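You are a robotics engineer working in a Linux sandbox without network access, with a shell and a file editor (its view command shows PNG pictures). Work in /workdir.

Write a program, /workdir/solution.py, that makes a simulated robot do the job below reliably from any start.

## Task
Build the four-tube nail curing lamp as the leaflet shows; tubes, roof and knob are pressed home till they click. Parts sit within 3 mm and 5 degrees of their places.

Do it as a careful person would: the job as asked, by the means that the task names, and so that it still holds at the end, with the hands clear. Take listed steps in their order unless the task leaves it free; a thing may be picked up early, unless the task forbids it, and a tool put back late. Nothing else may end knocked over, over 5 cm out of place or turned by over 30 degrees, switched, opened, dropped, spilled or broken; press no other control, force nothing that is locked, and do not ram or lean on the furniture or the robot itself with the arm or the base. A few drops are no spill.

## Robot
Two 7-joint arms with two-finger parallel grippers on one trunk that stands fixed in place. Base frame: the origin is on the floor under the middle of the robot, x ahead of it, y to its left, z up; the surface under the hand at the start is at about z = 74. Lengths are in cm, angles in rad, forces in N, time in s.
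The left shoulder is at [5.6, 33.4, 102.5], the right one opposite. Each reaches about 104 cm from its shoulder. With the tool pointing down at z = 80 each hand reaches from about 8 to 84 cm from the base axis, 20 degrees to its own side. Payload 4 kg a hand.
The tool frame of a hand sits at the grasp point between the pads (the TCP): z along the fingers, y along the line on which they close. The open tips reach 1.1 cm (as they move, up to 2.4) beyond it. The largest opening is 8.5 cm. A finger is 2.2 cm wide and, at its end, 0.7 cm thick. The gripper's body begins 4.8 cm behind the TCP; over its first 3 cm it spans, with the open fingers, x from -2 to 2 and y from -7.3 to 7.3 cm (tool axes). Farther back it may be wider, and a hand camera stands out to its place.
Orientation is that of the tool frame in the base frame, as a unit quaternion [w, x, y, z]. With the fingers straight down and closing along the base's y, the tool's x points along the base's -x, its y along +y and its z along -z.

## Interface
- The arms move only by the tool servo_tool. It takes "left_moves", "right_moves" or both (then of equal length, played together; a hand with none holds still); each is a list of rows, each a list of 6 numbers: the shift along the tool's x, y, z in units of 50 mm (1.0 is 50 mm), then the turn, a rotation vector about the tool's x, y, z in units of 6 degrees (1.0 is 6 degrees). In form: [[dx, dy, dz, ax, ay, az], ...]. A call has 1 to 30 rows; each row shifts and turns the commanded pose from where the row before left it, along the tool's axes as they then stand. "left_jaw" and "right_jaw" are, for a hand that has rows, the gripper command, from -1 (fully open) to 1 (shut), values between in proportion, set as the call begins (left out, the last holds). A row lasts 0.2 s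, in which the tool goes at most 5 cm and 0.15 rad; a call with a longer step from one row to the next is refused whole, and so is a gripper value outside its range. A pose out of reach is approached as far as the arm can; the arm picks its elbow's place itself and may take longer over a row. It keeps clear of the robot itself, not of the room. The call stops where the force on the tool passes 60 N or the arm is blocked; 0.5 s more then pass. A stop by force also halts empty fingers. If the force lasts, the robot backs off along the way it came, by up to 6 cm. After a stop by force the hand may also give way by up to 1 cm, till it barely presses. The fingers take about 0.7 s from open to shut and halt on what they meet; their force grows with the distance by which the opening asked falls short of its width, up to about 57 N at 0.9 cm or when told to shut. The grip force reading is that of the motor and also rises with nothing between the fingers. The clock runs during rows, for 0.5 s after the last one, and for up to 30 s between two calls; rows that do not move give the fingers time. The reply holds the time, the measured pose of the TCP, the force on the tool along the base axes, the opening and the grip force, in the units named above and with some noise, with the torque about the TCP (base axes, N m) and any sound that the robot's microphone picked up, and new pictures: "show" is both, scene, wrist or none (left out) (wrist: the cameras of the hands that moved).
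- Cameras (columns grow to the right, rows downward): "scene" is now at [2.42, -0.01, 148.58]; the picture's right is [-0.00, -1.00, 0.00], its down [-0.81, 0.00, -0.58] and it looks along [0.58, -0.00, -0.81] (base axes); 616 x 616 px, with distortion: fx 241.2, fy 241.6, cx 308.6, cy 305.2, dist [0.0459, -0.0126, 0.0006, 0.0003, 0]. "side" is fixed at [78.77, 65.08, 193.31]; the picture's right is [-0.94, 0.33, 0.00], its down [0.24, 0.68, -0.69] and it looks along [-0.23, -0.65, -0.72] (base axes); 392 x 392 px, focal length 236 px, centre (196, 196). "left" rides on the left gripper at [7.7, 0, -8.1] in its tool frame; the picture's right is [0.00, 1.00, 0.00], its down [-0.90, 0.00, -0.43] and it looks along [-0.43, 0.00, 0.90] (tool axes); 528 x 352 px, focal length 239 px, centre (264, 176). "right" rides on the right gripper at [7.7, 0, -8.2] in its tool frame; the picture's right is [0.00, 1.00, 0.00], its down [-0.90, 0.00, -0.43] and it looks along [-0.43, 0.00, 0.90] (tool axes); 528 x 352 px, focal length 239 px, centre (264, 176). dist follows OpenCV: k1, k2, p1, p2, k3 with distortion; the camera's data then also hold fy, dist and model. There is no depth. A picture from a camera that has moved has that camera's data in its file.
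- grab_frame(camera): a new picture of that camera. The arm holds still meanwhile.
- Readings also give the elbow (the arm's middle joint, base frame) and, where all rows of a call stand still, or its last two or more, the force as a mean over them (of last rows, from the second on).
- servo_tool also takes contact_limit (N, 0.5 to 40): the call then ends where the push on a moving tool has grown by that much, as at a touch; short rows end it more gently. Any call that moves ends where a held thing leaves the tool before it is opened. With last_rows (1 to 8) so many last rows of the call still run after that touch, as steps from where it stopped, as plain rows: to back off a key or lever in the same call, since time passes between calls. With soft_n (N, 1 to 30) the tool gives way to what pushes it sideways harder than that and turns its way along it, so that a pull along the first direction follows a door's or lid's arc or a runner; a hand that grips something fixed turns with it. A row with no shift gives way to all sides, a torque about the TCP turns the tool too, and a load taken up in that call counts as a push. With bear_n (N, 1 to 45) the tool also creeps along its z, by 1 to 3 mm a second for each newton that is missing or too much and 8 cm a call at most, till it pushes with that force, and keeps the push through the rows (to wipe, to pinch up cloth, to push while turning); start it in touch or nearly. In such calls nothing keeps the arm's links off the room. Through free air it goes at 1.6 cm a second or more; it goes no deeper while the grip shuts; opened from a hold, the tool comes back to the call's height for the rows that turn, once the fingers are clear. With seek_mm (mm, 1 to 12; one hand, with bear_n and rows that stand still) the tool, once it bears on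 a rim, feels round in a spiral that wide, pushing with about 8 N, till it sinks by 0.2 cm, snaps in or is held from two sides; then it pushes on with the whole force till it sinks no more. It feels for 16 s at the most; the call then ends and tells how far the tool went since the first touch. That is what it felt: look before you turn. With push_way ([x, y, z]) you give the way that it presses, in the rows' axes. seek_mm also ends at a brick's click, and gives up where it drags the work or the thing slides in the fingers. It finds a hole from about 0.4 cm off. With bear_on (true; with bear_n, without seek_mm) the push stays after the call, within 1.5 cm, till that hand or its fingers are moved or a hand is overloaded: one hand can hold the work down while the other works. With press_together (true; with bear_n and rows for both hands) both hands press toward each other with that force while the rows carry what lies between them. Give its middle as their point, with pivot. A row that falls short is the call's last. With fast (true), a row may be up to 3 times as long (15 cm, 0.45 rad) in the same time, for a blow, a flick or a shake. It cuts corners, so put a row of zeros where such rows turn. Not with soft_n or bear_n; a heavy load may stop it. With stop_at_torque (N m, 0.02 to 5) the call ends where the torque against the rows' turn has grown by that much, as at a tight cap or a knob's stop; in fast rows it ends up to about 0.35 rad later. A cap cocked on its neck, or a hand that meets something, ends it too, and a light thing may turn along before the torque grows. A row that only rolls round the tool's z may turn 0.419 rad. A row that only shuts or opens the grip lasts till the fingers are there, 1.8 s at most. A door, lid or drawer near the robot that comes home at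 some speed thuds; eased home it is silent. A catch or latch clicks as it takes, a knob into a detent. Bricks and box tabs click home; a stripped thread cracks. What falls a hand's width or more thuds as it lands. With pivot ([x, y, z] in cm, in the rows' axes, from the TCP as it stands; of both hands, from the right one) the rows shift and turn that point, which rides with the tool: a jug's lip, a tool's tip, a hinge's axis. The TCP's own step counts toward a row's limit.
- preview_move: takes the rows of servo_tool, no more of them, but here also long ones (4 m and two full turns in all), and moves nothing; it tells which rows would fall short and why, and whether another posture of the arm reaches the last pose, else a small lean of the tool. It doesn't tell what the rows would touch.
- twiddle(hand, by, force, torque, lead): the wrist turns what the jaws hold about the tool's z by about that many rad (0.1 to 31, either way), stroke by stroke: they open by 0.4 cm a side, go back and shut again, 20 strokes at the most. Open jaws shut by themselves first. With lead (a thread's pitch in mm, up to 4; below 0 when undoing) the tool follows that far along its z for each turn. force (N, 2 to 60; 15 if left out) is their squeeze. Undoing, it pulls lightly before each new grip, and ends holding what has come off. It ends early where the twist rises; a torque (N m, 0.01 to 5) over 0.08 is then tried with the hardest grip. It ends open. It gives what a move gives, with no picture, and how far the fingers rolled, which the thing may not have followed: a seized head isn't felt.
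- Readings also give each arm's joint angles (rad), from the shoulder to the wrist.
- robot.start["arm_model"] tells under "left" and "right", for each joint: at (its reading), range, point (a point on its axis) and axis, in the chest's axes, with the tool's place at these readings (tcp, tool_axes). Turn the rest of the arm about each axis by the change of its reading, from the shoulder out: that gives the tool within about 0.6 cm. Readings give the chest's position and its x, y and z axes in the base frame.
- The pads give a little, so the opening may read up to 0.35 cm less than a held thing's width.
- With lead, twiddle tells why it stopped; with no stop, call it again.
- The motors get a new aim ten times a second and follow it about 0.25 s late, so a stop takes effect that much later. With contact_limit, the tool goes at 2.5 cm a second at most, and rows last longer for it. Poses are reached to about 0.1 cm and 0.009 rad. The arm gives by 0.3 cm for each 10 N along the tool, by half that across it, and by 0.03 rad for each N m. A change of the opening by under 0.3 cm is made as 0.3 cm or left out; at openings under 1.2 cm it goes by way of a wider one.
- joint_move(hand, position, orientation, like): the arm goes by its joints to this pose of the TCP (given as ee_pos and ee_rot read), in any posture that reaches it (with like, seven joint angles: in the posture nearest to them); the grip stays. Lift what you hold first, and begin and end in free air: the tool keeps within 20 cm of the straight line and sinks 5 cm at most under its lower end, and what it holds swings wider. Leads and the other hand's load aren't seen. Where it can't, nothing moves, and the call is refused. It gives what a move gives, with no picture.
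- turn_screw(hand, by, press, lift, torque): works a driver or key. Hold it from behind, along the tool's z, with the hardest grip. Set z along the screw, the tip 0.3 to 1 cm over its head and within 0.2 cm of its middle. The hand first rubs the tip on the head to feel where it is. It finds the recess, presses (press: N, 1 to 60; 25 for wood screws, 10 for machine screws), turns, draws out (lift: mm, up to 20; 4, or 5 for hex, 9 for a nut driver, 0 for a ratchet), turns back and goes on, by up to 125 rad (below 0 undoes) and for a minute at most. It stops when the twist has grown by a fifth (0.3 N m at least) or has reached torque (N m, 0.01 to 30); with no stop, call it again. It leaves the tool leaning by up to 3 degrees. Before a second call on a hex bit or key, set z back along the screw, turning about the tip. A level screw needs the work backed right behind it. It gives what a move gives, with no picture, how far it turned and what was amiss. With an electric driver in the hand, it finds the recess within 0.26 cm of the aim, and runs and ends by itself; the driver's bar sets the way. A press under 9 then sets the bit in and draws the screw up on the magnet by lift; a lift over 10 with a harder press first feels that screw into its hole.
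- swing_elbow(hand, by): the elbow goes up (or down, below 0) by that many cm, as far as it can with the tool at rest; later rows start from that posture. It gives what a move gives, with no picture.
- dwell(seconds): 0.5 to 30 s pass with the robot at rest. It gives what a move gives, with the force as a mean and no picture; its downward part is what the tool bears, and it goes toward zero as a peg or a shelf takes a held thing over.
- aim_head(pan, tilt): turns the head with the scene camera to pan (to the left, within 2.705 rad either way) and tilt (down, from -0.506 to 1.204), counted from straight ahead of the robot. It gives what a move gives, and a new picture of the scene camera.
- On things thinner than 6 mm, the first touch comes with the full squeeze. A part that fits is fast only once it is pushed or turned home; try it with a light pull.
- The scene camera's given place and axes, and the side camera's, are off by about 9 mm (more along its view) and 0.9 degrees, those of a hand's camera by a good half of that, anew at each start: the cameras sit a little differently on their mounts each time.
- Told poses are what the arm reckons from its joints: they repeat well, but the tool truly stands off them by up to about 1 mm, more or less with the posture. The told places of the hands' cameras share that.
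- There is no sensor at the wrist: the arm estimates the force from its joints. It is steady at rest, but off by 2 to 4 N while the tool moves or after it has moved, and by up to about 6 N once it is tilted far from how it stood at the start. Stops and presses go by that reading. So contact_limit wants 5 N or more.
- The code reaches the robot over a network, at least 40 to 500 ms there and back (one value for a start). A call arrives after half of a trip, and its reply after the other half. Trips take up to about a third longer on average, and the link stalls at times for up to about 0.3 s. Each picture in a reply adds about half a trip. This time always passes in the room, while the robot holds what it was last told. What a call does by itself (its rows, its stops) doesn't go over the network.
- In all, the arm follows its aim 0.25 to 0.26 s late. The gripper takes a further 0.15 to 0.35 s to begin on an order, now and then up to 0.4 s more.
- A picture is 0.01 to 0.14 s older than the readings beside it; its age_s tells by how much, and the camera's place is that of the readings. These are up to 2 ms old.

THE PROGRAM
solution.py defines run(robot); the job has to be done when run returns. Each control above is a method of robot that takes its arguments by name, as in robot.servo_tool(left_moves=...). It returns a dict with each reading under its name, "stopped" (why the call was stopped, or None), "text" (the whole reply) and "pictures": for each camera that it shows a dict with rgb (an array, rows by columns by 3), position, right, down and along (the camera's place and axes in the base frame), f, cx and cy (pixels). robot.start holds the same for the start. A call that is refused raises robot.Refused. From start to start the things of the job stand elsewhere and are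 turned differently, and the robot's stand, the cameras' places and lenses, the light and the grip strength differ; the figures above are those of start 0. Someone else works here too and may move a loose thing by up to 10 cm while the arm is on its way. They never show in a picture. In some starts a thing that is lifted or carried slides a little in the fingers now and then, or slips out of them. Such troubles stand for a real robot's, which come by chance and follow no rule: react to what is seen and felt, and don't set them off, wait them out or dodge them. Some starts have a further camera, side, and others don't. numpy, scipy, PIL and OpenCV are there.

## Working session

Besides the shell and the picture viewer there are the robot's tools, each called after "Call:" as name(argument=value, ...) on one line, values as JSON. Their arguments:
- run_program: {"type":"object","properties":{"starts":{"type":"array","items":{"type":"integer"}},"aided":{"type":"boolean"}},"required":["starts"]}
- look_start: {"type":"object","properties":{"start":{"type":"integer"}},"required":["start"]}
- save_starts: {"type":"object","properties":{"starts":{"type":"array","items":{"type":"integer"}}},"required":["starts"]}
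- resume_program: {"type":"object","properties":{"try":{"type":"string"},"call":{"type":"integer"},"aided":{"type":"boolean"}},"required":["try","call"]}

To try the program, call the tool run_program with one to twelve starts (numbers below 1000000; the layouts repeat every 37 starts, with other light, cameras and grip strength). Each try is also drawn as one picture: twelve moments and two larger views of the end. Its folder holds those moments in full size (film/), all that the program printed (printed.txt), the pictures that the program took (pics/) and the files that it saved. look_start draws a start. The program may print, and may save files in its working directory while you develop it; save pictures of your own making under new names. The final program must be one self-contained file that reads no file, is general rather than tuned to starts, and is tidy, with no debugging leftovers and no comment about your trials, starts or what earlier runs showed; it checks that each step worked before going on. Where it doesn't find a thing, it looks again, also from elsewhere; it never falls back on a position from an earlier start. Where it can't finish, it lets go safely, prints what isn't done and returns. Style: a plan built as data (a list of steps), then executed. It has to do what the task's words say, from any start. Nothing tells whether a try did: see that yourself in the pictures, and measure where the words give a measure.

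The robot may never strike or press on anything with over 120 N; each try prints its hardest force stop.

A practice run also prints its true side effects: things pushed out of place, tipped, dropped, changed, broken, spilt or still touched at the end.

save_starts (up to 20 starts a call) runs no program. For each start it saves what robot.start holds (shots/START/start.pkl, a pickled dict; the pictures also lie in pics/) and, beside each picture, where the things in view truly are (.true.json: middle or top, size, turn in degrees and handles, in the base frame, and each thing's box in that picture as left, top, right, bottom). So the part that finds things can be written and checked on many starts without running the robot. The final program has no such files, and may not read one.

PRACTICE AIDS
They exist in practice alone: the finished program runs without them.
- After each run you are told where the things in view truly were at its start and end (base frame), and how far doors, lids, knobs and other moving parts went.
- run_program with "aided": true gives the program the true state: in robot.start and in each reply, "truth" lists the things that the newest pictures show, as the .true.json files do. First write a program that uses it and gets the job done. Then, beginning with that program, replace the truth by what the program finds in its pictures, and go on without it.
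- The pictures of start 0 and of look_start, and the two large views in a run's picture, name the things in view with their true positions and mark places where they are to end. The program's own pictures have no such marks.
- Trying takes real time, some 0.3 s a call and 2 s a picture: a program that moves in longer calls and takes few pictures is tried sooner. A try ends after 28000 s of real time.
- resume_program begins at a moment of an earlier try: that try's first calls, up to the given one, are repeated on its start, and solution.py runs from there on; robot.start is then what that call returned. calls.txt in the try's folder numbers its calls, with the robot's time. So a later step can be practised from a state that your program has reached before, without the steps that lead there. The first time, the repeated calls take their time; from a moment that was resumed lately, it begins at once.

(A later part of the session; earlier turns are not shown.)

```bash
cd /workdir && cat src/80_skills.py src/90_run.py
```

```text
# ---------------------------------------------------------------- taking a part

@dataclass
class Step:
    name: str
    work: Callable
    kind: str = None  # of the part that it takes
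    seat: np.ndarray = None  # where that part goes, in the body's frame


@dataclass
class Load:
    step: Step
    grip: Grip
    held: np.ndarray  # the part in the tool's frame
    source: np.ndarray  # where it was taken


def recognise(bench, kind, guess, views):
    """The pose of a loose part from near by; it has to be about where it was seen before."""
    near = candidates(kind, views, guess[2, 3], guess[:2, 3], (2.5, 2.5), 1)
    seeds = [guess] + [moved(guess, T[:3, 3] - guess[:3, 3]) for _, T in near]
    others = [(T, SHAPES[name].boxes) for name, poses in bench.loose.items() for T in poses
              if apart(T, guess)[0] > 2]
    result = max((fit(Target(SHAPES[kind], seed, STRAY[kind], bench.screens + others), views, starts=around(0.5))
                  for seed in seeds), key=lambda result: result.support)
    trace("recognise " + kind, result)
    if result.support < 0.5:
        raise Trouble("it is not where it was seen")
    return result.pose


def take(bench, step):
    """Pick up a part for this step; returns the hand that holds it."""
    if not bench.loose.get(step.kind):
        raise Trouble("it is nowhere to be seen")
    choice = choose(bench.hands, step, bench.loose[step.kind], bench.body)
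    hand, grip, part = choice.hand, choice.grip, choice.part
    path = taking_path(hand, part, grip)
    make_way(hand, path, choice.joints, bench.body)
    travel(hand, path[0], choice.joints, bench.body)
    hand.rest(1, gap=FULL_GAP)
    views = [hand.look()]
    part = recognise(bench, step.kind, part, views)
    hand.glide(taking_path(hand, part, grip)[1], gap=grip.opening, stride=2)
    views.append(hand.look())
    part = recognise(bench, step.kind, part, views[1:])
    part = fit(Target(SHAPES[step.kind], part, STRAY[step.kind], bench.screens), views, 2).pose
    trace("part " + step.kind, part)
    path = taking_path(hand, part, grip)
    hand.glide(path[2], stride=0.8, contact_limit=10)
    hand.rest(1, gap=0)
    if abs(hand.gap - grip.width) > 0.3:
        hand.rest(1, gap=grip.opening)
        raise Trouble("the fingers did not close on it")
    bench.loose[step.kind] = [T for T in bench.loose[step.kind] if T is not choice.part]
    # The jaws centre the part and square it up; only a shift along the pads and a turn between them remain.
    offset = difference(np.eye(4), inverse(hand.tool) @ part @ grip.tool) * (1, 0, 1, 0, 1, 0)
    hand.load = Load(step, grip, nudge(offset) @ inverse(choice.spin @ grip.tool), hand.aim)
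    hand.glide(path[1], stride=0.8)
    hand.glide(path[0], stride=2)
    return hand


# ---------------------------------------------------------------- bringing it to its place

SLIDES = [shift(x, 0, z) @ turn("y", angle) for x, z, angle in
          [(0, 0.5, 0), (0.5, 0, 0), (-0.5, 0, 0), (0, -0.5, 0), (0, 0, 6), (0, 0, -6), (0, 1, 0),
           (1, 0, 0), (-1, 0, 0), (0, 0.5, 6), (0, 0.5, -6), (0, 0, 12), (0, 0, -12)]]


def sight(bench, hand, track):
    """See with both cameras how the load sits between the fingers, and where it stands to the body."""
    load, kind = hand.load, hand.load.step.kind
    views = [hand.look(), hand.other.look()]
    if track:
        bench.track_body(views, bench.lamp, [(hand.tool @ load.held, SHAPES[kind].boxes)])
    pads, sag = inverse(load.held) @ shift(0, 0, finger_reach(load.grip.width) - 1), 1.5 if kind == "pan" else 0.2
    firm = Target(SHAPES[kind], hand.tool @ load.held, leeway(0.02, 0.02, 0.02, sag, 0.5, 0.2), bench.screens, pads)
    loose = replace(firm, sigma=leeway(0.3, 0.02, 0.3, sag, 4, 0.2))
    kept, slid = fit(firm, views, 2.5), fit(loose, views, starts=SLIDES)
    trace("  kept " + kind, kept)
    trace("  slid " + kind, slid, difference(firm.guess @ pads, slid.pose @ pads))
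    result = bench.relate(replace(loose, guess=slid.pose) if slid.support > kept.support + 0.04 else firm, views, kind)
    if result.support < 0.4:
        raise Trouble("it does not show between the fingers")
    load.held = inverse(hand.tool) @ result.pose


def placing(bench, hand, offset=(0, 0, 0)):
    """The tool pose that puts the load this far (in the body's frame) from its place."""
    return bench.body @ moved(hand.load.step.seat, offset) @ inverse(hand.load.held)


def shortfall(bench, hand):
    """How far the load stands from its place, in the body's frame."""
    return (inverse(bench.body) @ hand.tool @ hand.load.held)[:3, 3] - hand.load.step.seat[:3, 3]


def watch(bench, hand, path, swept):
    """Bring the free hand's camera to where it sees most of the part as it goes in."""
    kind, watcher = hand.load.step.kind, hand.other
    if watcher.gap < FULL_GAP - 1:
        watcher.rest(1, gap=FULL_GAP)
    part, gripper = path[1] @ hand.load.held, [(path[1], gripper_boxes(hand.gap))]

    def merit(T):
        view = View(watcher, watcher.sample, T, watcher.gap)
        screens = gripper + view.screens[:1]
        of_part = visible_outline(SHAPES[kind], part, view, screens + bench.screens)[0]
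        of_lamp = visible_outline(bench.lamp, bench.body, view, screens + [(part, SHAPES[kind].boxes)])[0]
        sight = unit(part[:3, 3] - view.camera[:3, 3])
        return (6 * len(of_part) / len(SHAPES[kind].point) + min(len(of_lamp) / 150, 1.5)
                + 2 * abs(sight @ path[1][:3, 1]))

    middle = (apply(part, np.mean(BOUNDS[kind], axis=0)) * 2 + apply(bench.body, (0, 0, 3))) / 3
    aim_camera(watcher, middle, bench.body, range(0, 360, 15), (28, 35), (0, 15, 30, 40), swept, merit)


def brace(bench, hand):
    """Put the free hand's fingers behind the housing, so that the body can neither slide nor tip."""
    helper, swept = hand.other, swept_balls(hand, [hand.aim, placing(bench, hand)], hand.joints)
    cost, path, joints = best_brace(helper, brace_options(helper, bench.body, hand.load.step), swept)
    if not np.isfinite(cost):
        raise Trouble("the other hand cannot hold the body")
    helper.rest(1, gap=0)
    travel(helper, path[0], joints, bench.body)
    helper.glide(path[1], stride=1.2, contact_limit=10)
    helper.move(path[2], stride=0.3, rest=1)
    trace("brace", helper.force @ bench.body[:3, :3], difference(path[2], helper.tool))


def unbrace(bench, helper):
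    helper.move_by(1.5 * bench.body[:3, 1], stride=0.4)
    helper.move_by(6 * UP, stride=2)


def bring(bench, hand):
    """Carry the load to just short of its place, with the other hand's camera watching."""
    step = hand.load.step
    path = seating_path(hand, bench.body, step, inverse(hand.load.held))
    cost, joints = hand.arm.posture_for(path)
    if not np.isfinite(cost):
        raise Trouble("its place is out of reach")
    make_way(hand, path, joints, bench.body)
    travel(hand, path[0], joints, bench.body)
    watch(bench, hand, path, np.r_[swept_balls(hand, path, joints), hand.balls()])
    sight(bench, hand, track=True)
    hand.glide(placing(bench, hand, LEAD_IN[step.kind]), stride=2, rest=1)
    sight(bench, hand, track=False)


# ---------------------------------------------------------------- putting it in

def grid(first, second):
    """Offsets from two lists of steps (vector, count), nearest first."""
    (a, m), (b, n) = first, second
    cells = sorted(itertools.product(range(-m, m + 1), range(-n, n + 1)), key=lambda c: c[0] ** 2 + 1.1 * c[1] ** 2)
    return [i * np.array(a) + j * np.array(b) for i, j in cells if (i / (m + 0.5)) ** 2 + (j / (n + 0.5)) ** 2 < 1]


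# Sideways offsets at which a part is offered to its opening, the likeliest first.
TRIES = {"tube": grid(((0, 0, 0.3), 1), ((0.3, 0, 0), 1))[:5], "wall": grid(((0.12, 0, 0), 2), ((0, 0.17, 0), 2)),
         "roof": [np.array((x, y, 0)) for y in (-0.03, -0.2) for x in (0, 0.3, -0.3, 0.6, -0.6)], "knob": grid(((0.15, 0, 0), 2), ((0, 0.15, 0), 2))}

# Heights over its place at which a part meets the rim of its opening, and from which on it is inside.
ENTRY = {"wall": (1.2, 0.45), "roof": (0.8, 0.28), "knob": (1.0, 0.5)}


def press_home(bench, hand, way, before=lambda: None):
    for force in (20, 28, 36, 45):
        if not hand.clicked:
            before()
            hand.press(way, force, rows=7)
            trace("press", force, shortfall(bench, hand), hand.force @ bench.body[:3, :3], hand.other.force @ bench.body[:3, :3], hand.clicked)
    hand.ease(way)
    if not hand.clicked:
        raise Trouble("it did not click")


def plug_in(bench, hand):
    """Offer a tube to its socket and press it home against the other hand."""
    helper, way = hand.other, bench.body[:3, 1]
    try:
        brace(bench, hand)
        body, braced = bench.body, helper.tool
        for offset in TRIES["tube"]:
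            hand.move(placing(bench, hand, offset + (0, -1.9, 0)), stride=0.5)
            hand.move(placing(bench, hand, offset + (0, -1.35, 0)), stride=0.3)
            hand.press(way, 12, rows=7)
            bench.body = moved(body, way * (way @ (helper.tool - braced)[:3, 3]))
            trace("offer", offset, shortfall(bench, hand), hand.force @ bench.body[:3, :3], hand.clicked)
            if hand.clicked or shortfall(bench, hand)[1] > -1:
                break
            hand.move(placing(bench, hand, offset + (0, -1.9, 0)), stride=0.5)
        else:
            raise Trouble("it does not find its socket")
        press_home(bench, hand, way, before=lambda: helper.move_by(-0.55 * way, stride=0.2))
    finally:
        if not hand.clicked:
            hand.move_by(-2.5 * way, stride=0.4)
        unbrace(bench, helper)
    hand.ease(way)
    trace("plugged", shortfall(bench, hand), hand.force @ bench.body[:3, :3])
    bench.body = moved(bench.body, way * shortfall(bench, hand)[1])


def feel_in(bench, hand):
    """Lower the load lightly into its opening, at one offset after another."""
    kind = hand.load.step.kind
    rim, inside = ENTRY[kind]
    for offset in TRIES[kind]:
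        hand.move(placing(bench, hand, offset + (rim + 0.5) * UP), stride=0.5, rest=1)
        hand.move(placing(bench, hand, offset + (rim - 0.35) * UP), stride=0.2)
        if shortfall(bench, hand)[2] < rim - 0.2:
            hand.move(placing(bench, hand, offset - 0.15 * UP), stride=0.15, contact_limit=6)
        height = shortfall(bench, hand)[2]
        trace("poke", offset, shortfall(bench, hand), hand.force @ bench.body[:3, :3], hand.readings["stopped"], hand.clicked)
        if height < inside or hand.clicked:
            return
        rim = max(height, ENTRY[kind][0] - 0.3)
        hand.move(placing(bench, hand, offset + (rim + 0.5) * UP), stride=0.4)
    raise Trouble("it does not find its opening")


def stand_in(bench, hand):
    feel_in(bench, hand)
    hand.ease(-UP)


def press_on(bench, hand):
    feel_in(bench, hand)
    press_home(bench, hand, -UP)


def lay_pan(bench, hand):
    """Set the pan down on the floor of the body and slide it up to the housing."""
    hand.move(placing(bench, hand, (0, -0.6, 0.6)), stride=0.6, contact_limit=6)
    hand.move(placing(bench, hand, (0, -0.6, -0.3)), stride=0.15, contact_limit=5)
    height = shortfall(bench, hand)[2]
    trace("pan down", shortfall(bench, hand), hand.force @ bench.body[:3, :3])
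    if height > 0.5:
        raise Trouble("it does not come down on the floor")
    hand.move(placing(bench, hand, (0, -0.6, height + 0.1)))
    hand.move(placing(bench, hand, (0, 0, height + 0.1)), stride=0.15, contact_limit=5)
    trace("pan in", shortfall(bench, hand), hand.force @ bench.body[:3, :3])


def let_go(bench, hand):
    """Open the fingers and go back the way the part came."""
    step, opening = hand.load.step, hand.load.grip.opening
    hover, before, _ = seating_path(hand, bench.body, step, inverse(hand.load.held))
    hand.load = None
    hand.rest(2, gap=opening)
    trace("released", hand.force @ bench.body[:3, :3], difference(hand.aim, hand.tool))
    hand.move_by(bench.body[:3, :3] @ (0, -0.5 * (step.kind == "tube"), 3), stride=1)
    hand.reset_aim()
    hand.glide(hover if hover[2, 3] > hand.aim[2, 3] + 3 else hand.arm.eased(raised(hand.aim, 4)), stride=2)


def inspect(bench, step, hand):
    """Check that a part sits in its place."""
    if clearance(placed_balls(hand.tool, hand_balls(FULL_GAP)), hand.other.balls()) > 2:
        hand.rest(1, gap=FULL_GAP)
    views = [hand.look()] + [hand.other.look()] * (step.kind != "tube")
    bench.track_body(views, bench.lamp_with(step))
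    sigma = leeway(0.3, 0.3, 0.15, 1, 1, 0.01 if step.kind == "knob" else 2)
    part = Target(SHAPES[step.kind], bench.body @ step.seat, sigma, bench.screens)
    result = bench.relate(replace(part, guess=fit(part, views, starts=around(0.5)).pose), views, step.kind)
    trace("inspect " + step.kind, result, difference(bench.body @ step.seat, result.pose))
    distance, angle = apart(bench.body @ step.seat, result.pose)
    if result.support < 0.4:
        raise Trouble("it does not show in its place")
    if distance > 0.3 or angle > 4:
        raise Misplaced(result.pose)


def fetch_and(put_in):
    """The work of a step that takes a part, puts it in, lets go and checks."""
    def work(bench, step):
        hand = bench.carrier or take(bench, step)
        bring(bench, hand)
        hand.clicked = False
        put_in(bench, hand)
        let_go(bench, hand)
        try:
            inspect(bench, step, hand)
        except Trouble as trouble:
            trace("inspect failed", str(trouble))
            if not hand.clicked:
                raise
    return work


def tucking_path(body, facing, lean):
    """Tool poses that bring the shut fingertips down before the pan's lip, under the last socket, and up to it."""
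    T = turn("x", lean) @ turn("z", facing) @ turn("x", 180)
    tips = apply(T, list(itertools.product((-1.1, 1.1), (-0.7, 0.7), [finger_reach(0)])))
    T = shift(SOCKETS[-1][0], PAN_LIP - tips[:, 1].max(), FLOOR + 0.4 - tips[:, 2].min()) @ T
    return [body @ moved(T, offset) for offset in ((0, -1.2, 10), (0, -1.2, 0), (0, 0, 0))]


def tuck_pan(bench, _):
    """A tube's click jolts the pan forward: slide it back up to the housing."""
    options = []
    for hand, facing, lean in itertools.product(bench.hands, range(0, 360, 90), (5, 12, 20)):
        path = tucking_path(bench.body, facing, lean)
        cost, joints = station_cost(hand, [hand.arm.eased(path[0]), *path[1:]], 0, bench.body)
        if np.isfinite(cost):
            effort = 0.3 * np.abs(joints - hand.joints).max() + ((lean - 14) / 12) ** 2
            options.append((cost + effort, hand, path, joints))
    if not options:
        raise Trouble("no hand reaches its lip")
    _, hand, path, joints = min(options, key=lambda option: option[0])
    path[0], way = hand.arm.eased(path[0]), bench.body[:3, 1]
    hand.rest(1, gap=0)
    make_way(hand, path, joints, bench.body)
    travel(hand, path[0], joints, bench.body)
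    hand.glide(raised(path[1], 2), stride=2)
    hand.glide(path[1], stride=0.5, contact_limit=8)
    hand.move(moved(path[2], 0.2 * way), stride=0.15)
    short = way @ (path[2] - hand.tool)[:3, 3]
    trace("tucked", hand.name, round(short, 2), hand.force @ bench.body[:3, :3])
    hand.move(path[1], stride=0.6)
    hand.glide(path[0], stride=2.5)
    if short > 0.2:
        raise Trouble("it does not slide home")


# ---------------------------------------------------------------- the job

PLAN = [
    Step("lay in the mirror pan", fetch_and(lay_pan), "pan", shift(0, -1.7, FLOOR)),
    Step("plug in the lower left tube", fetch_and(plug_in), "tube", tube_seat(0)),
    Step("slide the pan home", tuck_pan),
    Step("plug in the lower right tube", fetch_and(plug_in), "tube", tube_seat(1)),
    Step("slide the pan home", tuck_pan),
    Step("plug in the upper left tube", fetch_and(plug_in), "tube", tube_seat(2)),
    Step("slide the pan home", tuck_pan),
    Step("plug in the upper right tube", fetch_and(plug_in), "tube", tube_seat(3)),
    Step("stand in the left wall", fetch_and(stand_in), "wall", shift(-11.2, -2.6, FLOOR)),
    Step("stand in the right wall", fetch_and(stand_in), "wall", shift(11.2, -2.6, FLOOR)),
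    Step("press on the roof", fetch_and(press_on), "roof", shift(0, -2.1, 8.0)),
    Step("press on the timer knob", fetch_and(press_on), "knob", shift(*SHAFT, HOUSING_TOP)),
]
ATTEMPTS = 6


def carry_out(bench, step):
    """Do one step; after any trouble, look at the work afresh and try again."""
    for _ in range(ATTEMPTS):
        try:
            if bench.in_doubt:
                bench.survey()
            step.work(bench, step)
            return True
        except Misplaced as trouble:
            trace("TROUBLE", str(trouble))
            print(f"{step.name}: {trouble}")
            bench.loose[step.kind] = [trouble.where]
        except Trouble as trouble:
            trace("TROUBLE", str(trouble))
            print(f"{step.name}: {trouble}")
            bench.in_doubt = True
    return False


def run(robot):
    bench = Bench(robot, PLAN)
    while bench.to_do and carry_out(bench, bench.to_do[0]):
        bench.tick_off()
        trace("=====", bench.to_do and bench.to_do[0].name)
    for hand in bench.hands:
        park(hand, bench.body)
    print("Not done: " + "; ".join(step.name for step in bench.to_do) if bench.to_do else "The lamp is built.")
```

```bash
cd /workdir && cat src/10_geometry.py src/20_arm.py src/30_hand.py src/40_parts.py
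```

```text
"""Build the four-tube nail curing lamp: pan, tubes, walls, roof, knob.

Lengths are in cm and poses are 4x4 matrices in the robot's base frame.
"""
import itertools
from dataclasses import dataclass, field, replace
from functools import cached_property
from typing import Callable

import cv2
import numpy as np
from scipy.spatial.transform import Rotation


class Trouble(Exception):
    """A step did not work out."""


class Misplaced(Trouble):
    """A part was let go, but sits beside its place."""

    def __init__(self, where):
        super().__init__("it sits beside its place")
        self.where = where


# ---------------------------------------------------------------- geometry

UP = np.array([0.0, 0.0, 1.0])


def pose(rotation=np.eye(3), position=(0, 0, 0)):
    T = np.eye(4)
    T[:3, :3], T[:3, 3] = rotation, position
    return T


def shift(x, y, z):
    return pose(position=(x, y, z))


def turn(axis, degrees):
    return pose(Rotation.from_euler(axis, degrees, degrees=True).as_matrix())


def nudge(step):
    """Pose from a shift and a rotation vector."""
    return pose(cv2.Rodrigues(np.array(step[3:], float))[0], step[:3])


def inverse(T):
    return pose(T[:3, :3].T, -T[:3, :3].T @ T[:3, 3])


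def apply(T, points):
    return np.asarray(points, float) @ T[:3, :3].T + T[:3, 3]


def moved(T, by):
    return pose(T[:3, :3], T[:3, 3] + by)


def raised(T, by):
    return moved(T, by * UP)


def difference(A, B):
    """Shift and rotation vector from one pose to another, along the first one's axes."""
    D = inverse(A) @ B
    return np.r_[D[:3, 3], Rotation.from_matrix(D[:3, :3]).as_rotvec()]


def between(A, B, share):
    return A @ nudge(share * difference(A, B))


def apart(A, B):
    """Distance and angle (degrees) between two poses."""
    step = difference(A, B)
    return np.linalg.norm(step[:3]), np.degrees(np.linalg.norm(step[3:]))


def heading(vector):
    return np.degrees(np.arctan2(vector[1], vector[0]))


def levelled(T):
    return shift(*T[:3, 3]) @ turn("z", heading(T[:, 0]))


def tilt(T):
    return np.degrees(np.arccos(np.clip(T[2, 2], -1, 1)))


def unit(v):
    return v / np.maximum(np.linalg.norm(v, axis=-1, keepdims=True), 1e-9)


# ---------------------------------------------------------------- the arms

FULL_GAP = 8.53
GIVE = 0.03  # cm by which an arm yields to each newton
SWIVELS = np.radians(np.arange(-40, 81, 10))


def finger_reach(gap):
    """How far the fingertips stand beyond the TCP at this opening."""
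    return np.sqrt(5.7 ** 2 - (gap / 2 - 0.7) ** 2) - 3.347


def hand_balls(gap):
    """Balls (x, y, z, radius) in the tool frame that cover gripper and camera."""
    half, tip = gap / 2, finger_reach(gap)
    finger = [(0, half + 0.5, tip - 1.2, 1.2), (0, half + 0.7, tip - 3.2, 1.4),
              (0, half + 1.2, tip - 5.4, 2.0), (0, 0.5 * half + 3.6, -6.3, 2.0)]
    mirrored = [(x, -y, z, r) for x, y, z, r in finger]
    return np.array(finger + mirrored + [
        (0, 0, -9.5, 4.3), (0, 0, -14, 4.6), (0, 0, -19, 4.7), (0, 0, -25, 4.8),
        (7.9, 1.2, -9.8, 2.4), (7.9, -1.2, -9.8, 2.4), (5.5, 0, -12.5, 2.5), (-3.8, 0, -11.5, 2.9),
        (7, 2, -18.5, 3), (7, -2, -18.5, 3)])


def placed_balls(T, balls):
    return np.c_[apply(T, balls[:, :3]), balls[:, 3]]


def clearance(balls, others):
    """Least gap between two sets of balls; the first may be a stack of sets."""
    gaps = np.linalg.norm(balls[..., :, None, :3] - others[:, :3], axis=-1)
    return (gaps - balls[..., :, None, 3] - others[:, 3]).min(axis=(-1, -2))


def zyz(R):
    """Euler angles about z, y, z of a stack of rotations, the middle one positive."""
    return np.stack([np.arctan2(R[:, 1, 2], R[:, 0, 2]), np.arccos(np.clip(R[:, 2, 2], -1, 1)),
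                     np.arctan2(R[:, 2, 1], -R[:, 2, 0])], axis=1)


class Arm:
    """An arm as a ball shoulder, a hinge elbow and a ball wrist."""

    def __init__(self, model, chest):
        T, points, axes = np.eye(4), [], []
        for at, point, axis in zip(model["at"], np.array(model["point"]), np.array(model["axis"])):
            points.append(apply(T, point))
            axes.append(T[:3, :3] @ axis)
            R = cv2.Rodrigues(-at * unit(axis))[0]
            T = T @ pose(R, point - R @ point)
        tool = T @ pose(np.array(model["tool_axes"]).T, model["tcp"])
        self.sign = np.sign(np.sum(axes, axis=1))
        self.range = np.array(model["range"])
        self.shoulder = chest + (*points[0][:2], points[1][2])
        self.upper = points[3][2] - points[1][2]
        self.fore = points[5][2] - points[3][2]
        self.palm = tool[2, 3] - points[5][2]
        self.flange = np.round(tool[:3, :3])

    def forward(self, q):
        """Elbow, wrist and tool pose at these joint angles."""
        a = q * self.sign
        upper = Rotation.from_euler("ZYZ", a[:3]).as_matrix()
        fore = upper @ Rotation.from_euler("Y", a[3]).as_matrix()
        R = fore @ Rotation.from_euler("ZYZ", a[4:]).as_matrix() @ self.flange
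        elbow = self.shoulder + self.upper * upper[:, 2]
        wrist = elbow + self.fore * fore[:, 2]
        return elbow, wrist, pose(R, wrist + self.palm * R[:, 2])

    def link_balls(self, elbow, wrist):
        steps = np.linspace(0, 1, 6)[:, None]
        elbow, wrist = elbow[..., None, :], wrist[..., None, :]
        centres = np.concatenate([self.shoulder + steps[2:] * (elbow - self.shoulder),
                                  elbow + steps[1:] * (wrist - elbow)], axis=-2)
        return np.concatenate([centres, np.full(centres.shape[:-1] + (1,), 6.0)], axis=-1)

    def eased(self, T):
        """The pose drawn in towards the shoulder until the arm has some stretch left."""
        out = T[:3, 3] - self.palm * T[:3, 2] - self.shoulder
        allowed = np.sqrt(max((self.upper + self.fore - 2.5) ** 2 - out[2] ** 2, 0))
        out[2] = 0
        return moved(T, -unit(out) * np.clip(np.linalg.norm(out) - allowed, 0, 14))

    def postures(self, T):
        """For each elbow swivel: joint angles, how awkward they are, and the links' balls."""
        wrist = T[:3, 3] - self.palm * T[:3, 2]
        span = np.linalg.norm(wrist - self.shoulder)
        slack = self.upper + self.fore - span
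        if slack < 0.3 or span < 26:
            return None
        along = (wrist - self.shoulder) / span
        left = unit(np.cross(UP, along))
        foot = (self.upper ** 2 - self.fore ** 2 + span ** 2) / (2 * span)
        ring = (np.cos(SWIVELS)[:, None] * np.cross(along, left)
                + np.sin(SWIVELS)[:, None] * left * np.sign(self.shoulder[1]))
        elbow = self.shoulder + foot * along + np.sqrt(self.upper ** 2 - foot ** 2) * ring
        z1, z2 = unit(elbow - self.shoulder), unit(wrist - elbow)
        hinge = unit(np.cross(z1, z2))
        upper = np.stack([np.cross(hinge, z1), hinge, z1], axis=2)
        fore = np.stack([np.cross(hinge, z2), hinge, z2], axis=2)
        q = self.sign * np.c_[zyz(upper), np.arccos(np.sum(z1 * z2, axis=1)),
                              zyz(fore.transpose(0, 2, 1) @ T[:3, :3] @ self.flange.T)]
        room = np.minimum(q - self.range[:, 0], self.range[:, 1] - q)
        room = np.minimum(np.delete(room, 3, axis=1).min(axis=1), np.abs(q[:, 5]) - 0.1)
        room = np.minimum(room, self.range[3, 1] + 0.1 - q[:, 3])
        cost = (0.6 * (SWIVELS - 0.35) ** 2 + 30 * np.maximum(0.35 - room, 0) ** 2
                + 0.25 * max(3 - slack, 0) ** 2 + np.where(room < 0.08, np.inf, 0))
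        return q, cost, self.link_balls(elbow, wrist)

    def posture_for(self, poses, others=None):
        """Cost and joint angles of the easiest posture for a short path of tool poses."""
        options = [self.postures(T) for T in poses]
        if any(option is None for option in options):
            return np.inf, None
        cost = np.max([option[1] for option in options], axis=0)
        for (q0, _, _), (q1, _, _) in zip(options, options[1:]):
            cost[np.abs(q1 - q0).max(axis=1) > 2] = np.inf
        if others is not None:
            gap = np.min([clearance(option[2], others) for option in options], axis=0)
            cost += 0.05 * np.maximum(8 - gap, 0) ** 2 + np.where(gap < 1.5, np.inf, 0)
        best = np.argmin(cost)
        return cost[best], options[0][0][best]



class Hand:
    """One arm with its gripper and camera. Both hands share one dict of readings."""

    def __init__(self, robot, name, readings):
        self.robot, self.name, self.readings = robot, name, readings
        self.arm = Arm(robot.start["arm_model"][name], np.array(robot.start["chest position"]))
        self.side = np.sign(self.arm.shoulder[1])
        self.other = self.load = None
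        self.clicked = False
        self.aim = self.tool  # the commanded pose, from which the next rows count
        picture = robot.start["pictures"][name]
        axes = np.array([picture["right"], picture["down"], picture["along"]]).T
        self.told_mount = inverse(self.tool) @ pose(Rotation.from_matrix(axes).as_matrix(), picture["position"])
        self.mount, self.sample = self.told_mount, picture
        self.balance = np.ones(3, np.float32)

    @property
    def tool(self):
        w, x, y, z = self.readings[self.name + "_ee_rot"]
        return pose(Rotation.from_quat([x, y, z, w]).as_matrix(), self.readings[self.name + "_ee_pos"])

    @property
    def gap(self):
        return self.readings[self.name + "_finger_gap"]

    @property
    def force(self):
        return np.array(self.readings[self.name + "_ft_force"])

    @property
    def joints(self):
        return np.array(self.readings[self.name + "_joint angles"])

    def bulk(self, T):
        """Balls that cover the gripper and its load at a tool pose."""
        balls = placed_balls(T, hand_balls(self.gap))
        return np.r_[balls, placed_balls(T @ self.load.held, part_balls(self.load.step.kind))] if self.load else balls

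    def balls(self):
        return np.r_[self.arm.link_balls(*self.arm.forward(self.joints)[:2]), self.bulk(self.tool)]

    def check_load(self):
        if self.load and self.gap < 0.4 * self.load.grip.width:
            self.load = None
            raise Trouble("it slipped out of the fingers")

    def follow(self, poses, gap=None, **options):
        """Send one row for each of up to 30 tool poses."""
        chain = [self.aim, *poses]
        steps = [difference(A, B) for A, B in zip(chain, poses)]
        rows = [[*(step[:3] / 5).tolist(), *(np.degrees(step[3:]) / 6).tolist()] for step in steps]
        if gap is not None:
            options[self.name + "_jaw"] = float(np.clip(1 - 2 * gap / FULL_GAP, -1, 1))
        reply = self.robot.servo_tool(**{self.name + "_moves": rows}, **options)
        self.readings.update(reply)
        self.clicked |= "snap" in str(reply.get("heard"))
        self.aim = chain[-1]
        if reply["stopped"]:
            line = [between(A, B, share) for A, B in zip(chain, poses) for share in np.linspace(0, 1, 11)]
            self.aim = min(line, key=lambda T: np.linalg.norm(difference(T, self.tool) * (1, 1, 1, 10, 10, 10)))
        self.check_load()
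        return reply

    def move(self, target, stride=4.0, rest=0, **options):
        """Go straight to a tool pose, by rows of at most `stride`."""
        distance, angle = apart(self.aim, target)
        count = int(np.clip(np.ceil(max(distance / stride, angle / 7)), 1, 30 - rest))
        path = [between(self.aim, target, (row + 1) / count) for row in range(count)]
        return self.follow(path + [target] * rest, **options)

    def glide(self, target, **options):
        """A move through free air, which has to arrive."""
        stopped = self.move(target, **options)["stopped"]
        if stopped or apart(self.tool, target)[0] > 1:
            raise Trouble(f"the {self.name} hand did not get there ({stopped or 'out of reach'})")

    def move_by(self, way, **options):
        return self.move(moved(self.aim, way), **options)

    def rest(self, rows=3, **options):
        return self.follow([self.aim] * rows, **options)

    def press(self, way, force, rows=4, **options):
        """Bear along a way in the base frame. The aim then lies beyond the tool by as much as the arm gives."""
        reply = self.rest(rows, bear_n=force, push_way=(self.aim[:3, :3].T @ way).tolist(), **options)
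        self.aim = moved(self.aim, way * (way @ (self.tool[:3, 3] - self.aim[:3, 3]) + GIVE * force))
        return reply

    def ease(self, way):
        """Stop pushing along a way."""
        self.move_by(way * (way @ (self.tool[:3, 3] - self.aim[:3, 3])), stride=0.5)

    def reset_aim(self):
        """In free air: give up an aim that the arm plainly does not stand at."""
        distance, angle = apart(self.aim, self.tool)
        if distance > 0.2 or angle > 0.7:
            self.aim = self.tool

    def swing(self, target, joints, halvings=3):
        """Go by the joints to a pose; where the robot finds no way in one go, in shorter legs."""
        x, y, z, w = Rotation.from_matrix(target[:3, :3]).as_quat().tolist()
        try:
            reply = self.robot.joint_move(hand=self.name, position=target[:3, 3].tolist(),
                                          orientation=[w, x, y, z], like=joints.tolist())
        except self.robot.Refused as refusal:
            if not halvings:
                raise Trouble(f"the {self.name} arm finds no way there") from refusal
            middle = (self.joints + joints) / 2
            self.swing(self.arm.forward(middle)[2], middle, halvings - 1)
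            return self.swing(target, joints, halvings - 1)
        self.readings.update(reply)
        self.aim = self.tool if reply["stopped"] else target
        self.check_load()
        if reply["stopped"]:
            raise Trouble(f"the {self.name} arm was stopped ({reply['stopped']})")

    def look(self, **options):
        picture = self.rest(1, show="wrist", **options)["pictures"][self.name]
        return View(self, picture, self.tool, self.gap)

# ---------------------------------------------------------------- the lamp and its parts
# The body's frame lies under the middle of its base plate, y towards the socket housing.
# Every part's frame is parallel to it once the part is in its place.

FLOOR, HOUSING_FACE, HOUSING_BACK, HOUSING_TOP = 1.1, 5.0, 10.5, 9.2
SHAFT = (7.0, 7.75)
SOCKETS = [(-8.1, 5.2), (8.1, 5.2), (-2.7, 7.2), (2.7, 7.2)]  # x and z, the low ones first
PAN_LIP = -8.41

# Opposite corners of each part's bounding box.
BOUNDS = {"pan": ((-9.5, -6.7, 0), (9.5, 6.7, 1.6)), "tube": ((-1.6, -7.75, -1), (1.6, 7.75, 1)),
          "wall": ((-0.2, -7.25, 0), (0.2, 7.25, 7.7)), "roof": ((-11.9, -6.95, 0), (11.9, 6.95, 2.8)),
          "knob": ((-1.1, -1.1, 0), (1.1, 1.1, 1.6)), "body": ((-12.2, -10.5, 0), (12.2, 10.5, HOUSING_TOP))}


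def tube_seat(number):
    x, z = SOCKETS[number]
    return shift(x, -1.55, z)


def part_balls(kind):
    low, high = np.array(BOUNDS[kind])
    axes = [np.linspace(a, b, 2 + int((b - a) / 5)) for a, b in zip(low, high)]
    return np.array([(*point, 0.1) for point in itertools.product(*axes)])


@dataclass
class Grip:
    """A way to hold a part: the tool's pose in the part's frame."""
    tool: np.ndarray
    width: float
    opening: float
    cost: float
    twist: float = 0.0  # degrees by which the jaws may stand askew while they take the part


def grip(spot, facing, lean, width, opening, cost=0.0, twist=0.0):
    """Fingertips reach down to `spot`; the camera stands towards `facing`, and the wrist leans that way."""
    lift = 1.1 * abs(np.sin(np.radians(lean)))
    tool = (raised(shift(*spot), lift) @ turn("z", facing) @ turn("y", lean) @ turn("x", 180)
            @ shift(0, 0, -finger_reach(width)))
    return Grip(tool, width, opening, cost + 0.1 * twist ** 2, twist)


GRIPS = {
    "pan": [grip((0, -6.5, 0.45), facing, lean, 0.4, 2.6, (lean / 10) ** 2)
            for facing in (0, 180) for lean in (-15, 0, 15)],
    "tube": [grip((0, 5.1, -0.8), -90, lean, 3.2, 4.3, ((lean - 20) / 12) ** 2)
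             for lean in (5, 10, 15, 20, 25, 30, 35)],
    "wall": [grip((0, 0, 5.6), facing, lean, 0.4, 2.2, (lean / 20) ** 2, twist)
             for facing in (90, -90) for lean in (-30, -20, -10, 0, 10, 20, 25)
             for twist in (0, -3, 3, -6, 6, -8, 8)],
    "roof": [grip((0, 0, 1.4), facing, lean, 1.4, 4.0, (lean / 10) ** 2, twist)
             for facing in (0, 180) for lean in (-20, -10, 0, 10, 20) for twist in (0, -4, 4)]
            + [grip((0, 0, 1.4), facing, lean, 7.0, FULL_GAP, 2 + (lean / 10) ** 2)
               for facing in (90, -90) for lean in (-20, -10, 0, 10, 20)],
    "knob": [grip((0, 0, 0.25), facing, lean, 2.2, 4.5, (lean / 14) ** 2 + 0.3 * (lean < 0))
             for facing in range(0, 360, 15) for lean in (-25, -15, 0, 10, 20, 25, 30)],
}

# Turns about the upright that leave a part looking the same.
SYMMETRY = {"pan": (0,), "tube": (0,), "wall": (0, 180), "roof": (0, 180), "knob": range(0, 360, 15)}

# From above its place a part comes down to this point (body frame, from its place) and then goes straight in.
LEAD_IN = {"pan": (0, -0.6, 2.5), "tube": (0, -2.3, 0), "wall": (0, 0, 2.0),
           "roof": (0, -0.1, 2.0), "knob": (0, 0, 2.0)}
RISE = {"pan": 9, "tube": 8, "wall": 9, "roof": 3, "knob": 3}
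```

```bash
cd /workdir && cat src/50_choose.py src/60_travel.py src/70_bench.py
```

```text
# ---------------------------------------------------------------- choosing hands, grips and postures

HOVER = 9.0


def room_clearance(T, gap, body):
    """A hand's least gap to the table and to the leaflet, which leans back behind the work."""
    balls = placed_balls(T, hand_balls(gap))
    x, y, z = (balls[:, :3] - body[:3, 3]).T
    foot = max(17, x[0] + 5)
    slope = (foot + 0.55 * z - x) / np.hypot(1, 0.55)
    leaflet = np.max([slope, np.abs(y) - 26, z - 28], axis=0)
    return (np.minimum(leaflet, z + 1.5) - balls[:, 3]).min()


@dataclass
class Choice:
    cost: float
    hand: Hand
    part: np.ndarray
    grip: Grip
    spin: np.ndarray  # which of its like ways round the part goes in
    joints: np.ndarray


def taking_path(hand, part, grip):
    """Tool poses: hovering over the part, just above it, and gripping it."""
    tip = shift(0, 0, finger_reach(grip.width))
    T = part @ grip.tool @ tip @ turn("x", grip.twist) @ inverse(tip)
    return [hand.arm.eased(raised(T, HOVER)), raised(T, 3), T]


def seating_path(hand, body, step, tool_in_part):
    """Tool poses: hovering over the lamp, just short of the part's place, and with the part in it."""
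    seated = step.seat @ tool_in_part
    before = body @ moved(seated, LEAD_IN[step.kind])
    return [hand.arm.eased(raised(before, RISE[step.kind])), before, body @ seated]


def station_cost(hand, poses, gap, body):
    cost, joints = hand.arm.posture_for(poses)
    if np.isfinite(cost):
        cost += 2 * max(-room_clearance(poses[-1], gap, body), 0) ** 2
    return cost, joints


def bracing_path(body, x, forward, sideways):
    """Tool poses that bring the flank of the shut fingers to the back edge of the housing's top."""
    edge = body @ shift(x, HOUSING_BACK - 0.3, HOUSING_TOP - 0.3) @ turn("z", 90)
    T = edge @ turn("y", -forward) @ turn("x", 180 + sideways) @ shift(1.48, 0, 1.6 - finger_reach(0))
    behind = moved(T, 1.5 * body[:3, 1])
    return [raised(behind, 5), behind, T]


def brace_options(hand, body, step):
    """Ways for a hand to back the housing up behind this step's socket."""
    options = []
    for aside, forward, sideways in itertools.product((0, -1.5, 1.5, -3, 3), (10, 20), range(-45, 46, 15)):
        path = bracing_path(body, step.seat[0, 3] + aside, forward, sideways)
        cost, _ = station_cost(hand, [path[0], path[2]], 0, body)
        cost += 0.3 * aside ** 2 + ((forward - 12) / 15) ** 2 + (sideways / 50) ** 2
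        if np.isfinite(cost):
            options.append((cost, path, np.concatenate([placed_balls(T, hand_balls(0)) for T in path])))
    return options


def swept_balls(hand, path, joints):
    """The room that a hand and its arm take up along a short path."""
    links = hand.arm.link_balls(*hand.arm.forward(joints)[:2])
    return np.concatenate([links] + [placed_balls(T, hand_balls(4.3)) for T in path])


def best_brace(helper, options, swept):
    """Cost, path and posture of the brace that leaves the other hand most room."""
    best = np.inf, None, None
    if options:
        gaps = clearance(np.array([option[2] for option in options]), swept)
        costs = np.array([option[0] for option in options]) + 0.8 * np.maximum(3 - gaps, 0) ** 2
        costs[gaps < 0.5] = np.inf
        for index in np.argsort(costs)[:12]:
            path = options[index][1]
            cost, joints = helper.arm.posture_for(path, swept)
            if cost + costs[index] < best[0]:
                best = cost + costs[index], path, joints
    return best


def choose(hands, step, parts, body):
    """The part, hand and grip with which this step is best done."""
    choices = []
    for hand in hands:
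        braces, seats = None, {}
        for grip in GRIPS[step.kind]:
            takes = [(*station_cost(hand, taking_path(hand, part, grip), grip.opening, body), part) for part in parts]
            takes = [(cost - 0.03 * hand.side * part[1, 3], joints, part) for cost, joints, part in takes]
            cost, take_joints, part = min(takes, key=lambda take: take[0])
            for angle in SYMMETRY[step.kind] if np.isfinite(cost) else ():
                spin = turn("z", angle)
                path = seating_path(hand, body, step, spin @ grip.tool)
                key = tuple(np.round(path[-1], 2).flat)
                if key not in seats:
                    seats[key] = station_cost(hand, path, grip.opening, body)
                more, seat_joints = seats[key]
                if not np.isfinite(more):
                    continue
                roll = 0.05 * abs(seat_joints[6] - take_joints[6])
                choice = Choice(grip.cost + cost + more + roll, hand, part, grip, spin, take_joints)
                if step.kind == "tube":
                    braces = brace_options(hand.other, body, step) if braces is None else braces
                    choice.cost += best_brace(hand.other, braces, swept_balls(hand, path, seat_joints))[0]
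                choices.append(choice)
    best = min(choices, key=lambda choice: choice.cost, default=None)
    if best is None or not np.isfinite(best.cost):
        raise Trouble("no hand reaches both the part and its place")
    return best


# ---------------------------------------------------------------- getting about

TRAVEL_LEVEL = 13.0  # over the table; clears the finished lamp


def swing_clearance(hand, start, end, body):
    """Gaps along a move by the joints: to the work and the leaflet, and to the other arm."""
    others, gaps = hand.other.balls(), []
    for share in np.linspace(0, 1, 3 + int(10 * np.abs(end - start).max())):
        elbow, wrist, T = hand.arm.forward(start + share * (end - start))
        balls = hand.bulk(T)
        height = (balls[:, 2] - balls[:, 3]).min() - body[2, 3]
        gaps.append((min(height - TRAVEL_LEVEL + 3.5, room_clearance(T, hand.gap, body) + 2),
                     clearance(np.r_[balls, hand.arm.link_balls(elbow, wrist)], others)))
    return np.array(gaps)


def aloft(hand, T, body, extra=0.0):
    """The pose lifted until hand and load are over everything on the table."""
    balls = hand.bulk(T)
    lift = body[2, 3] + TRAVEL_LEVEL + extra - (balls[:, 2] - balls[:, 3]).min()
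    return hand.arm.eased(raised(T, lift)) if lift > 0.3 else T


def nearest_posture(hand, T, like):
    options = hand.arm.postures(T)
    if options is None or not np.isfinite(options[1]).any():
        return None
    q, cost, _ = options
    return q[np.argmin(np.abs(q - like).sum(axis=1) + np.where(np.isfinite(cost), 0, np.inf))]


def resting_place(hand, body):
    return np.array([38, 46 * hand.side, body[2, 3] + 30])


def best_route(hand, target, joints, body):
    """The roomiest way to a pose: the pose to rise to first, the stops, and the least gap to the other arm."""
    routes, aside = [], (-4, 14 * hand.side, 0)
    for way, extra in itertools.product(range(4), (0, 3, 6, 10)):
        first, last = (aloft(hand, T, body, extra) for T in (hand.aim, target))
        rest = pose(last[:3, :3], resting_place(hand, body))
        detour = [[], [moved(last, aside)], [moved(first, aside)], [moved(first, aside), rest, moved(last, aside)]][way]
        stops = [(T, nearest_posture(hand, T, joints if np.allclose(T[:3, :3], last[:3, :3]) else hand.joints))
                 for T in detour + [last]]
        chain = [hand.joints, nearest_posture(hand, first, hand.joints), *(q for _, q in stops), joints]
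        if any(q is None for q in chain):
            continue
        gaps = [swing_clearance(hand, a, b, body) for a, b in zip(chain, chain[1:])]
        gaps[0][:, 0] = gaps[-1][:, 0] = np.inf  # straight up from the work, and straight down to it
        gaps = np.concatenate(gaps)
        tightness = np.sum(np.maximum((2, 4) - gaps, 0) ** 3)
        routes.append((tightness + 0.5 * way + 0.05 * extra, first, stops, gaps[:, 1].min()))
        if tightness == 0:
            break
    if not routes:
        raise Trouble(f"the {hand.name} hand finds no way there")
    return min(routes, key=lambda route: route[0])[1:]


def travel(hand, target, joints, body):
    """Bring a hand to a pose in the given posture, over the work and round the other arm."""
    hand.reset_aim()
    distance, angle = apart(hand.aim, target)
    if distance > 8 or angle > 30 or np.abs(joints - hand.joints).max() > 0.45:
        first, stops, room = best_route(hand, target, joints, body)
        trace("route", hand.name, len(stops), round(room, 1), round(np.abs(joints - hand.joints).max(), 1))
        if apart(hand.aim, first)[0] > 0.3:
            hand.glide(first)
        for stop in stops:
            hand.swing(*stop)
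    if apart(hand.aim, target)[0] > 0.01:
        hand.glide(target)


def park(hand, body):
    """Take a hand out to its own side, turning it as little as may be."""
    if np.linalg.norm(hand.tool[:3, 3] - resting_place(hand, body)) > 5:
        poses = [shift(*resting_place(hand, body)) @ turn("z", facing) @ turn("x", 180) for facing in range(0, 360, 30)]
        options = [(T, *hand.arm.posture_for([T])) for T in poses]
        target, _, joints = min((option for option in options if np.isfinite(option[1])),
                                key=lambda option: option[1] + np.abs(option[2] - hand.joints).max())
        travel(hand, target, joints, body)


def make_way(hand, path, joints, body):
    """Park the other hand if it is near this one's way to a path, or near the path itself."""
    if (clearance(swept_balls(hand, path, joints), hand.other.balls()) < 6
            or best_route(hand, path[0], joints, body)[2] < 5):
        park(hand.other, body)


def viewpoint(hand, target, facing, lean, distance):
    """The tool pose from which a point shows a little above the middle of the picture."""
    sight = apply(hand.told_mount, (0, -0.2 * distance, distance))
    return shift(*target) @ turn("z", facing) @ turn("y", lean) @ turn("x", 180) @ shift(*-sight)


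def aim_camera(hand, target, body, facings, distances, leans=(-15, 0, 20), others=None, merit=lambda T: 0):
    """Point the camera at a target from whichever of these sides is easiest and has most merit."""
    options, others = [], hand.other.balls() if others is None else others
    for facing, lean, distance in itertools.product(facings, leans, distances):
        T = viewpoint(hand, target, facing, lean, distance)
        cost, joints = hand.arm.posture_for([T], others)
        balls = hand.bulk(T)
        room = min(room_clearance(T, hand.gap, body), clearance(balls, others),
                   (balls[:, 2] - balls[:, 3]).min() - body[2, 3] - TRAVEL_LEVEL + 4)
        if np.isfinite(cost) and room > 3:
            effort = 0.15 * np.abs(joints - hand.joints).max() + (lean / 40) ** 2 + 0.1 * max(6 - room, 0) ** 2
            options.append((cost + effort - merit(T), T, joints))
    if not options:
        raise Trouble(f"the {hand.name} camera cannot get a view")
    travel(hand, *min(options, key=lambda option: option[0])[1:], body)


# ---------------------------------------------------------------- what is known of the work

TABLE = 74.0
WORK_AREA = (60, 0), (28, 58)  # middle and half size

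# Height of a loose part's frame over the table, and how far its pose may stray from a first guess.
LIES_AT = {"pan": 1.5, "tube": 1.8, "wall": 0.8, "roof": 0.8, "knob": 0.8}
STRAY = {"body": leeway(1, 1, 1, 0.3, 0.3, 4), "pan": leeway(0.7, 0.7, 0.7, 5, 5, 3),
         "tube": leeway(0.5, 0.5, 0.02, 0.5, 0.5, 3), "wall": leeway(0.5, 0.5, 0.02, 0.5, 0.3, 3),
         "roof": leeway(0.5, 0.5, 0.4, 1, 1, 3), "knob": leeway(0.5, 0.5, 0.02, 0.1, 0.1, 0.1)}
LANDMARKS = ("wall", "roof")
CREDIBLE = {"pan": 0.35, "tube": 0.5, "wall": 0.48, "roof": 0.5, "knob": 0.2}  # colour score times edge support


def within(kind, T, point, margin):
    """Whether a point lies over a thing's footprint, widened by a margin."""
    low, high = np.array(BOUNDS[kind])[:, :2]
    local = apply(inverse(T), point)[:2]
    return np.all((local > low - margin) & (local < high + margin))


class Bench:
    """The two hands, the lamp as far as it is built, the steps that are left and the parts that lie about."""

    def __init__(self, robot, plan):
        readings = dict(robot.start)
        self.hands = right, left = [Hand(robot, name, readings) for name in ("right", "left")]
        right.other, left.other = left, right
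        self.lamp, self.body, self.level = SHAPES["body"], shift(55, 0, TABLE), TABLE
        self.to_do, self.loose, self.surveys = list(plan), {}, 0
        self.calibrated, self.in_doubt = False, True

    @property
    def carrier(self):
        return next((hand for hand in self.hands if hand.load), None)

    @property
    def screens(self):
        return [(self.body, self.lamp.boxes)]

    def lamp_with(self, step):
        """The lamp's shape with one more part; only the edges of some parts help to place it."""
        return self.lamp.joined(SHAPES[step.kind], step.seat[:3, 3], step.kind in LANDMARKS)

    def tick_off(self):
        step = self.to_do.pop(0)
        if step.kind:
            self.lamp = self.lamp_with(step)

    def overview(self):
        """Pictures of the whole table, from other places each time."""
        self.surveys += 1
        dx, dy, facings = [(0, 0, [180]), (-5, -9, [150, 210]), (6, 5, [165, 195])][(self.surveys - 1) % 3]
        views = []
        for hand in self.hands:
            if not hand.load:
                if hand.side * hand.other.tool[1, 3] > -15:
                    park(hand.other, self.body)
                for x, y in ((46, 32), (64, 26)):
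                    aim_camera(hand, (x + dx, (y + dy) * hand.side, TABLE + 1), self.body, facings, [42])
                    views.append(hand.look(gap=FULL_GAP))
        return views

    def survey(self):
        """Find the lamp's body and the loose parts."""
        views = self.overview()
        if not self.calibrated:
            for view in views[::2]:
                calibrate_on_fingers(view.hand, view)
                balance_white(view.hand, view)
        self.find_body(views)
        if not self.calibrated:
            self.calibrate()
        if not self.carrier:
            self.find_parts(views)
        self.in_doubt = False

    def find_body(self, views):
        guesses = [T for _, T in candidates("body", views, self.level, *WORK_AREA, 4)]
        fits = [fit(Target(self.lamp, T, STRAY["body"]), views, 7, around(0.7))
                for T in guesses + [self.body] * self.calibrated]
        best = max(fits, key=lambda result: result.support, default=None)
        if best is None or best.support < 0.5:
            raise Trouble("the lamp's body is not to be seen")
        self.body = levelled(best.pose)

    def calibrate(self):
        """Fix each camera's place on its hand from two near views of the lamp's body."""
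        for hand in self.hands[::-1]:
            park(hand.other, self.body)
            views = []
            for facings in ([180], [105, 255]):
                aim_camera(hand, apply(self.body, (0, 0, 3)), self.body, facings, [28])
                views.append(hand.look())
            near = fit(Target(self.lamp, self.body, STRAY["body"]), views, 7, around(0.5, 1))
            mount = hand.mount
            body, support = calibrate_on_body(hand, views, near.pose)
            if support < 0.7:
                hand.mount = mount
                raise Trouble("the lamp's body is not where it was seen")
            self.body, self.level = levelled(body), body[2, 3]
        self.calibrated = True

    def spot(self, kind, views, centre, reach, count):
        """Poses of things of a kind that these views show, with their credibility, the best first."""
        found = []
        for score, guess in candidates(kind, views, self.level + LIES_AT[kind], centre, reach, count):
            result = fit(Target(SHAPES[kind], guess, STRAY[kind], self.screens), views, 3.5)
            found.append((score * result.support, result.pose))
        return sorted(found, key=lambda item: -item[0])

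    def find_parts(self, views):
        table = table_outline(views, self.level)
        taken, self.loose = [("body", self.body)], {}
        for kind in ("roof", "pan", "tube", "wall", "knob"):
            wanted = sum(step.kind == kind for step in self.to_do)
            poses = self.loose[kind] = []
            for credit, T in self.spot(kind, views, *WORK_AREA, wanted + 8) if wanted else ():
                margin = 4 if kind == "wall" else 0.5
                if (len(poses) < wanted and credit > CREDIBLE[kind]
                        and cv2.pointPolygonTest(table, tuple(T[:2, 3]), True) > -2
                        and not any(within(other, U, T[:3, 3], margin if other in ("pan", "roof") else 0.5)
                                    for other, U in taken)):
                    poses.append(T)
                    taken.append((kind, T))

    def as_known(self, lamp, screens):
        """The lamp as a thing to be fitted that has not moved."""
        guess = raised(self.body, self.level - self.body[2, 3])
        return Target(lamp, guess, leeway(0.05, 0.05, 0.04, 0.03, 0.03, 0.12), screens)

    def track_body(self, views, lamp, screens=()):
        """Follow the body where it has shifted a little."""
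        known = self.as_known(lamp, screens)
        kept = fit(known, views, 2.2)
        shifted = fit(replace(known, sigma=leeway(0.3, 0.3, 0.04, 0.03, 0.03, 1)), views, starts=around(0.5, 1))
        trace("  kept body", kept)
        trace("  shifted body", shifted)
        result = shifted if shifted.support > kept.support + 0.06 else kept
        if result.support < 0.5:
            raise Trouble("the lamp's body is not where it was seen")
        self.body = levelled(result.pose)

    def relate(self, part, views, kind):
        """Fit a part and the lamp against each other; the first view says where the two are in the room."""
        lamp = self.as_known(self.lamp, [(part.guess, part.shape.boxes)])
        lamp, result = fit_together([lamp, part], views, 2.2, adrift=views[1] if len(views) > 1 else None)
        trace("  relate body", lamp)
        trace("  relate " + kind, result, difference(part.guess, result.pose))
        if lamp.support < 0.5:
            raise Trouble("the lamp's body is not where it was seen")
        self.body = levelled(lamp.pose)
        return result
```

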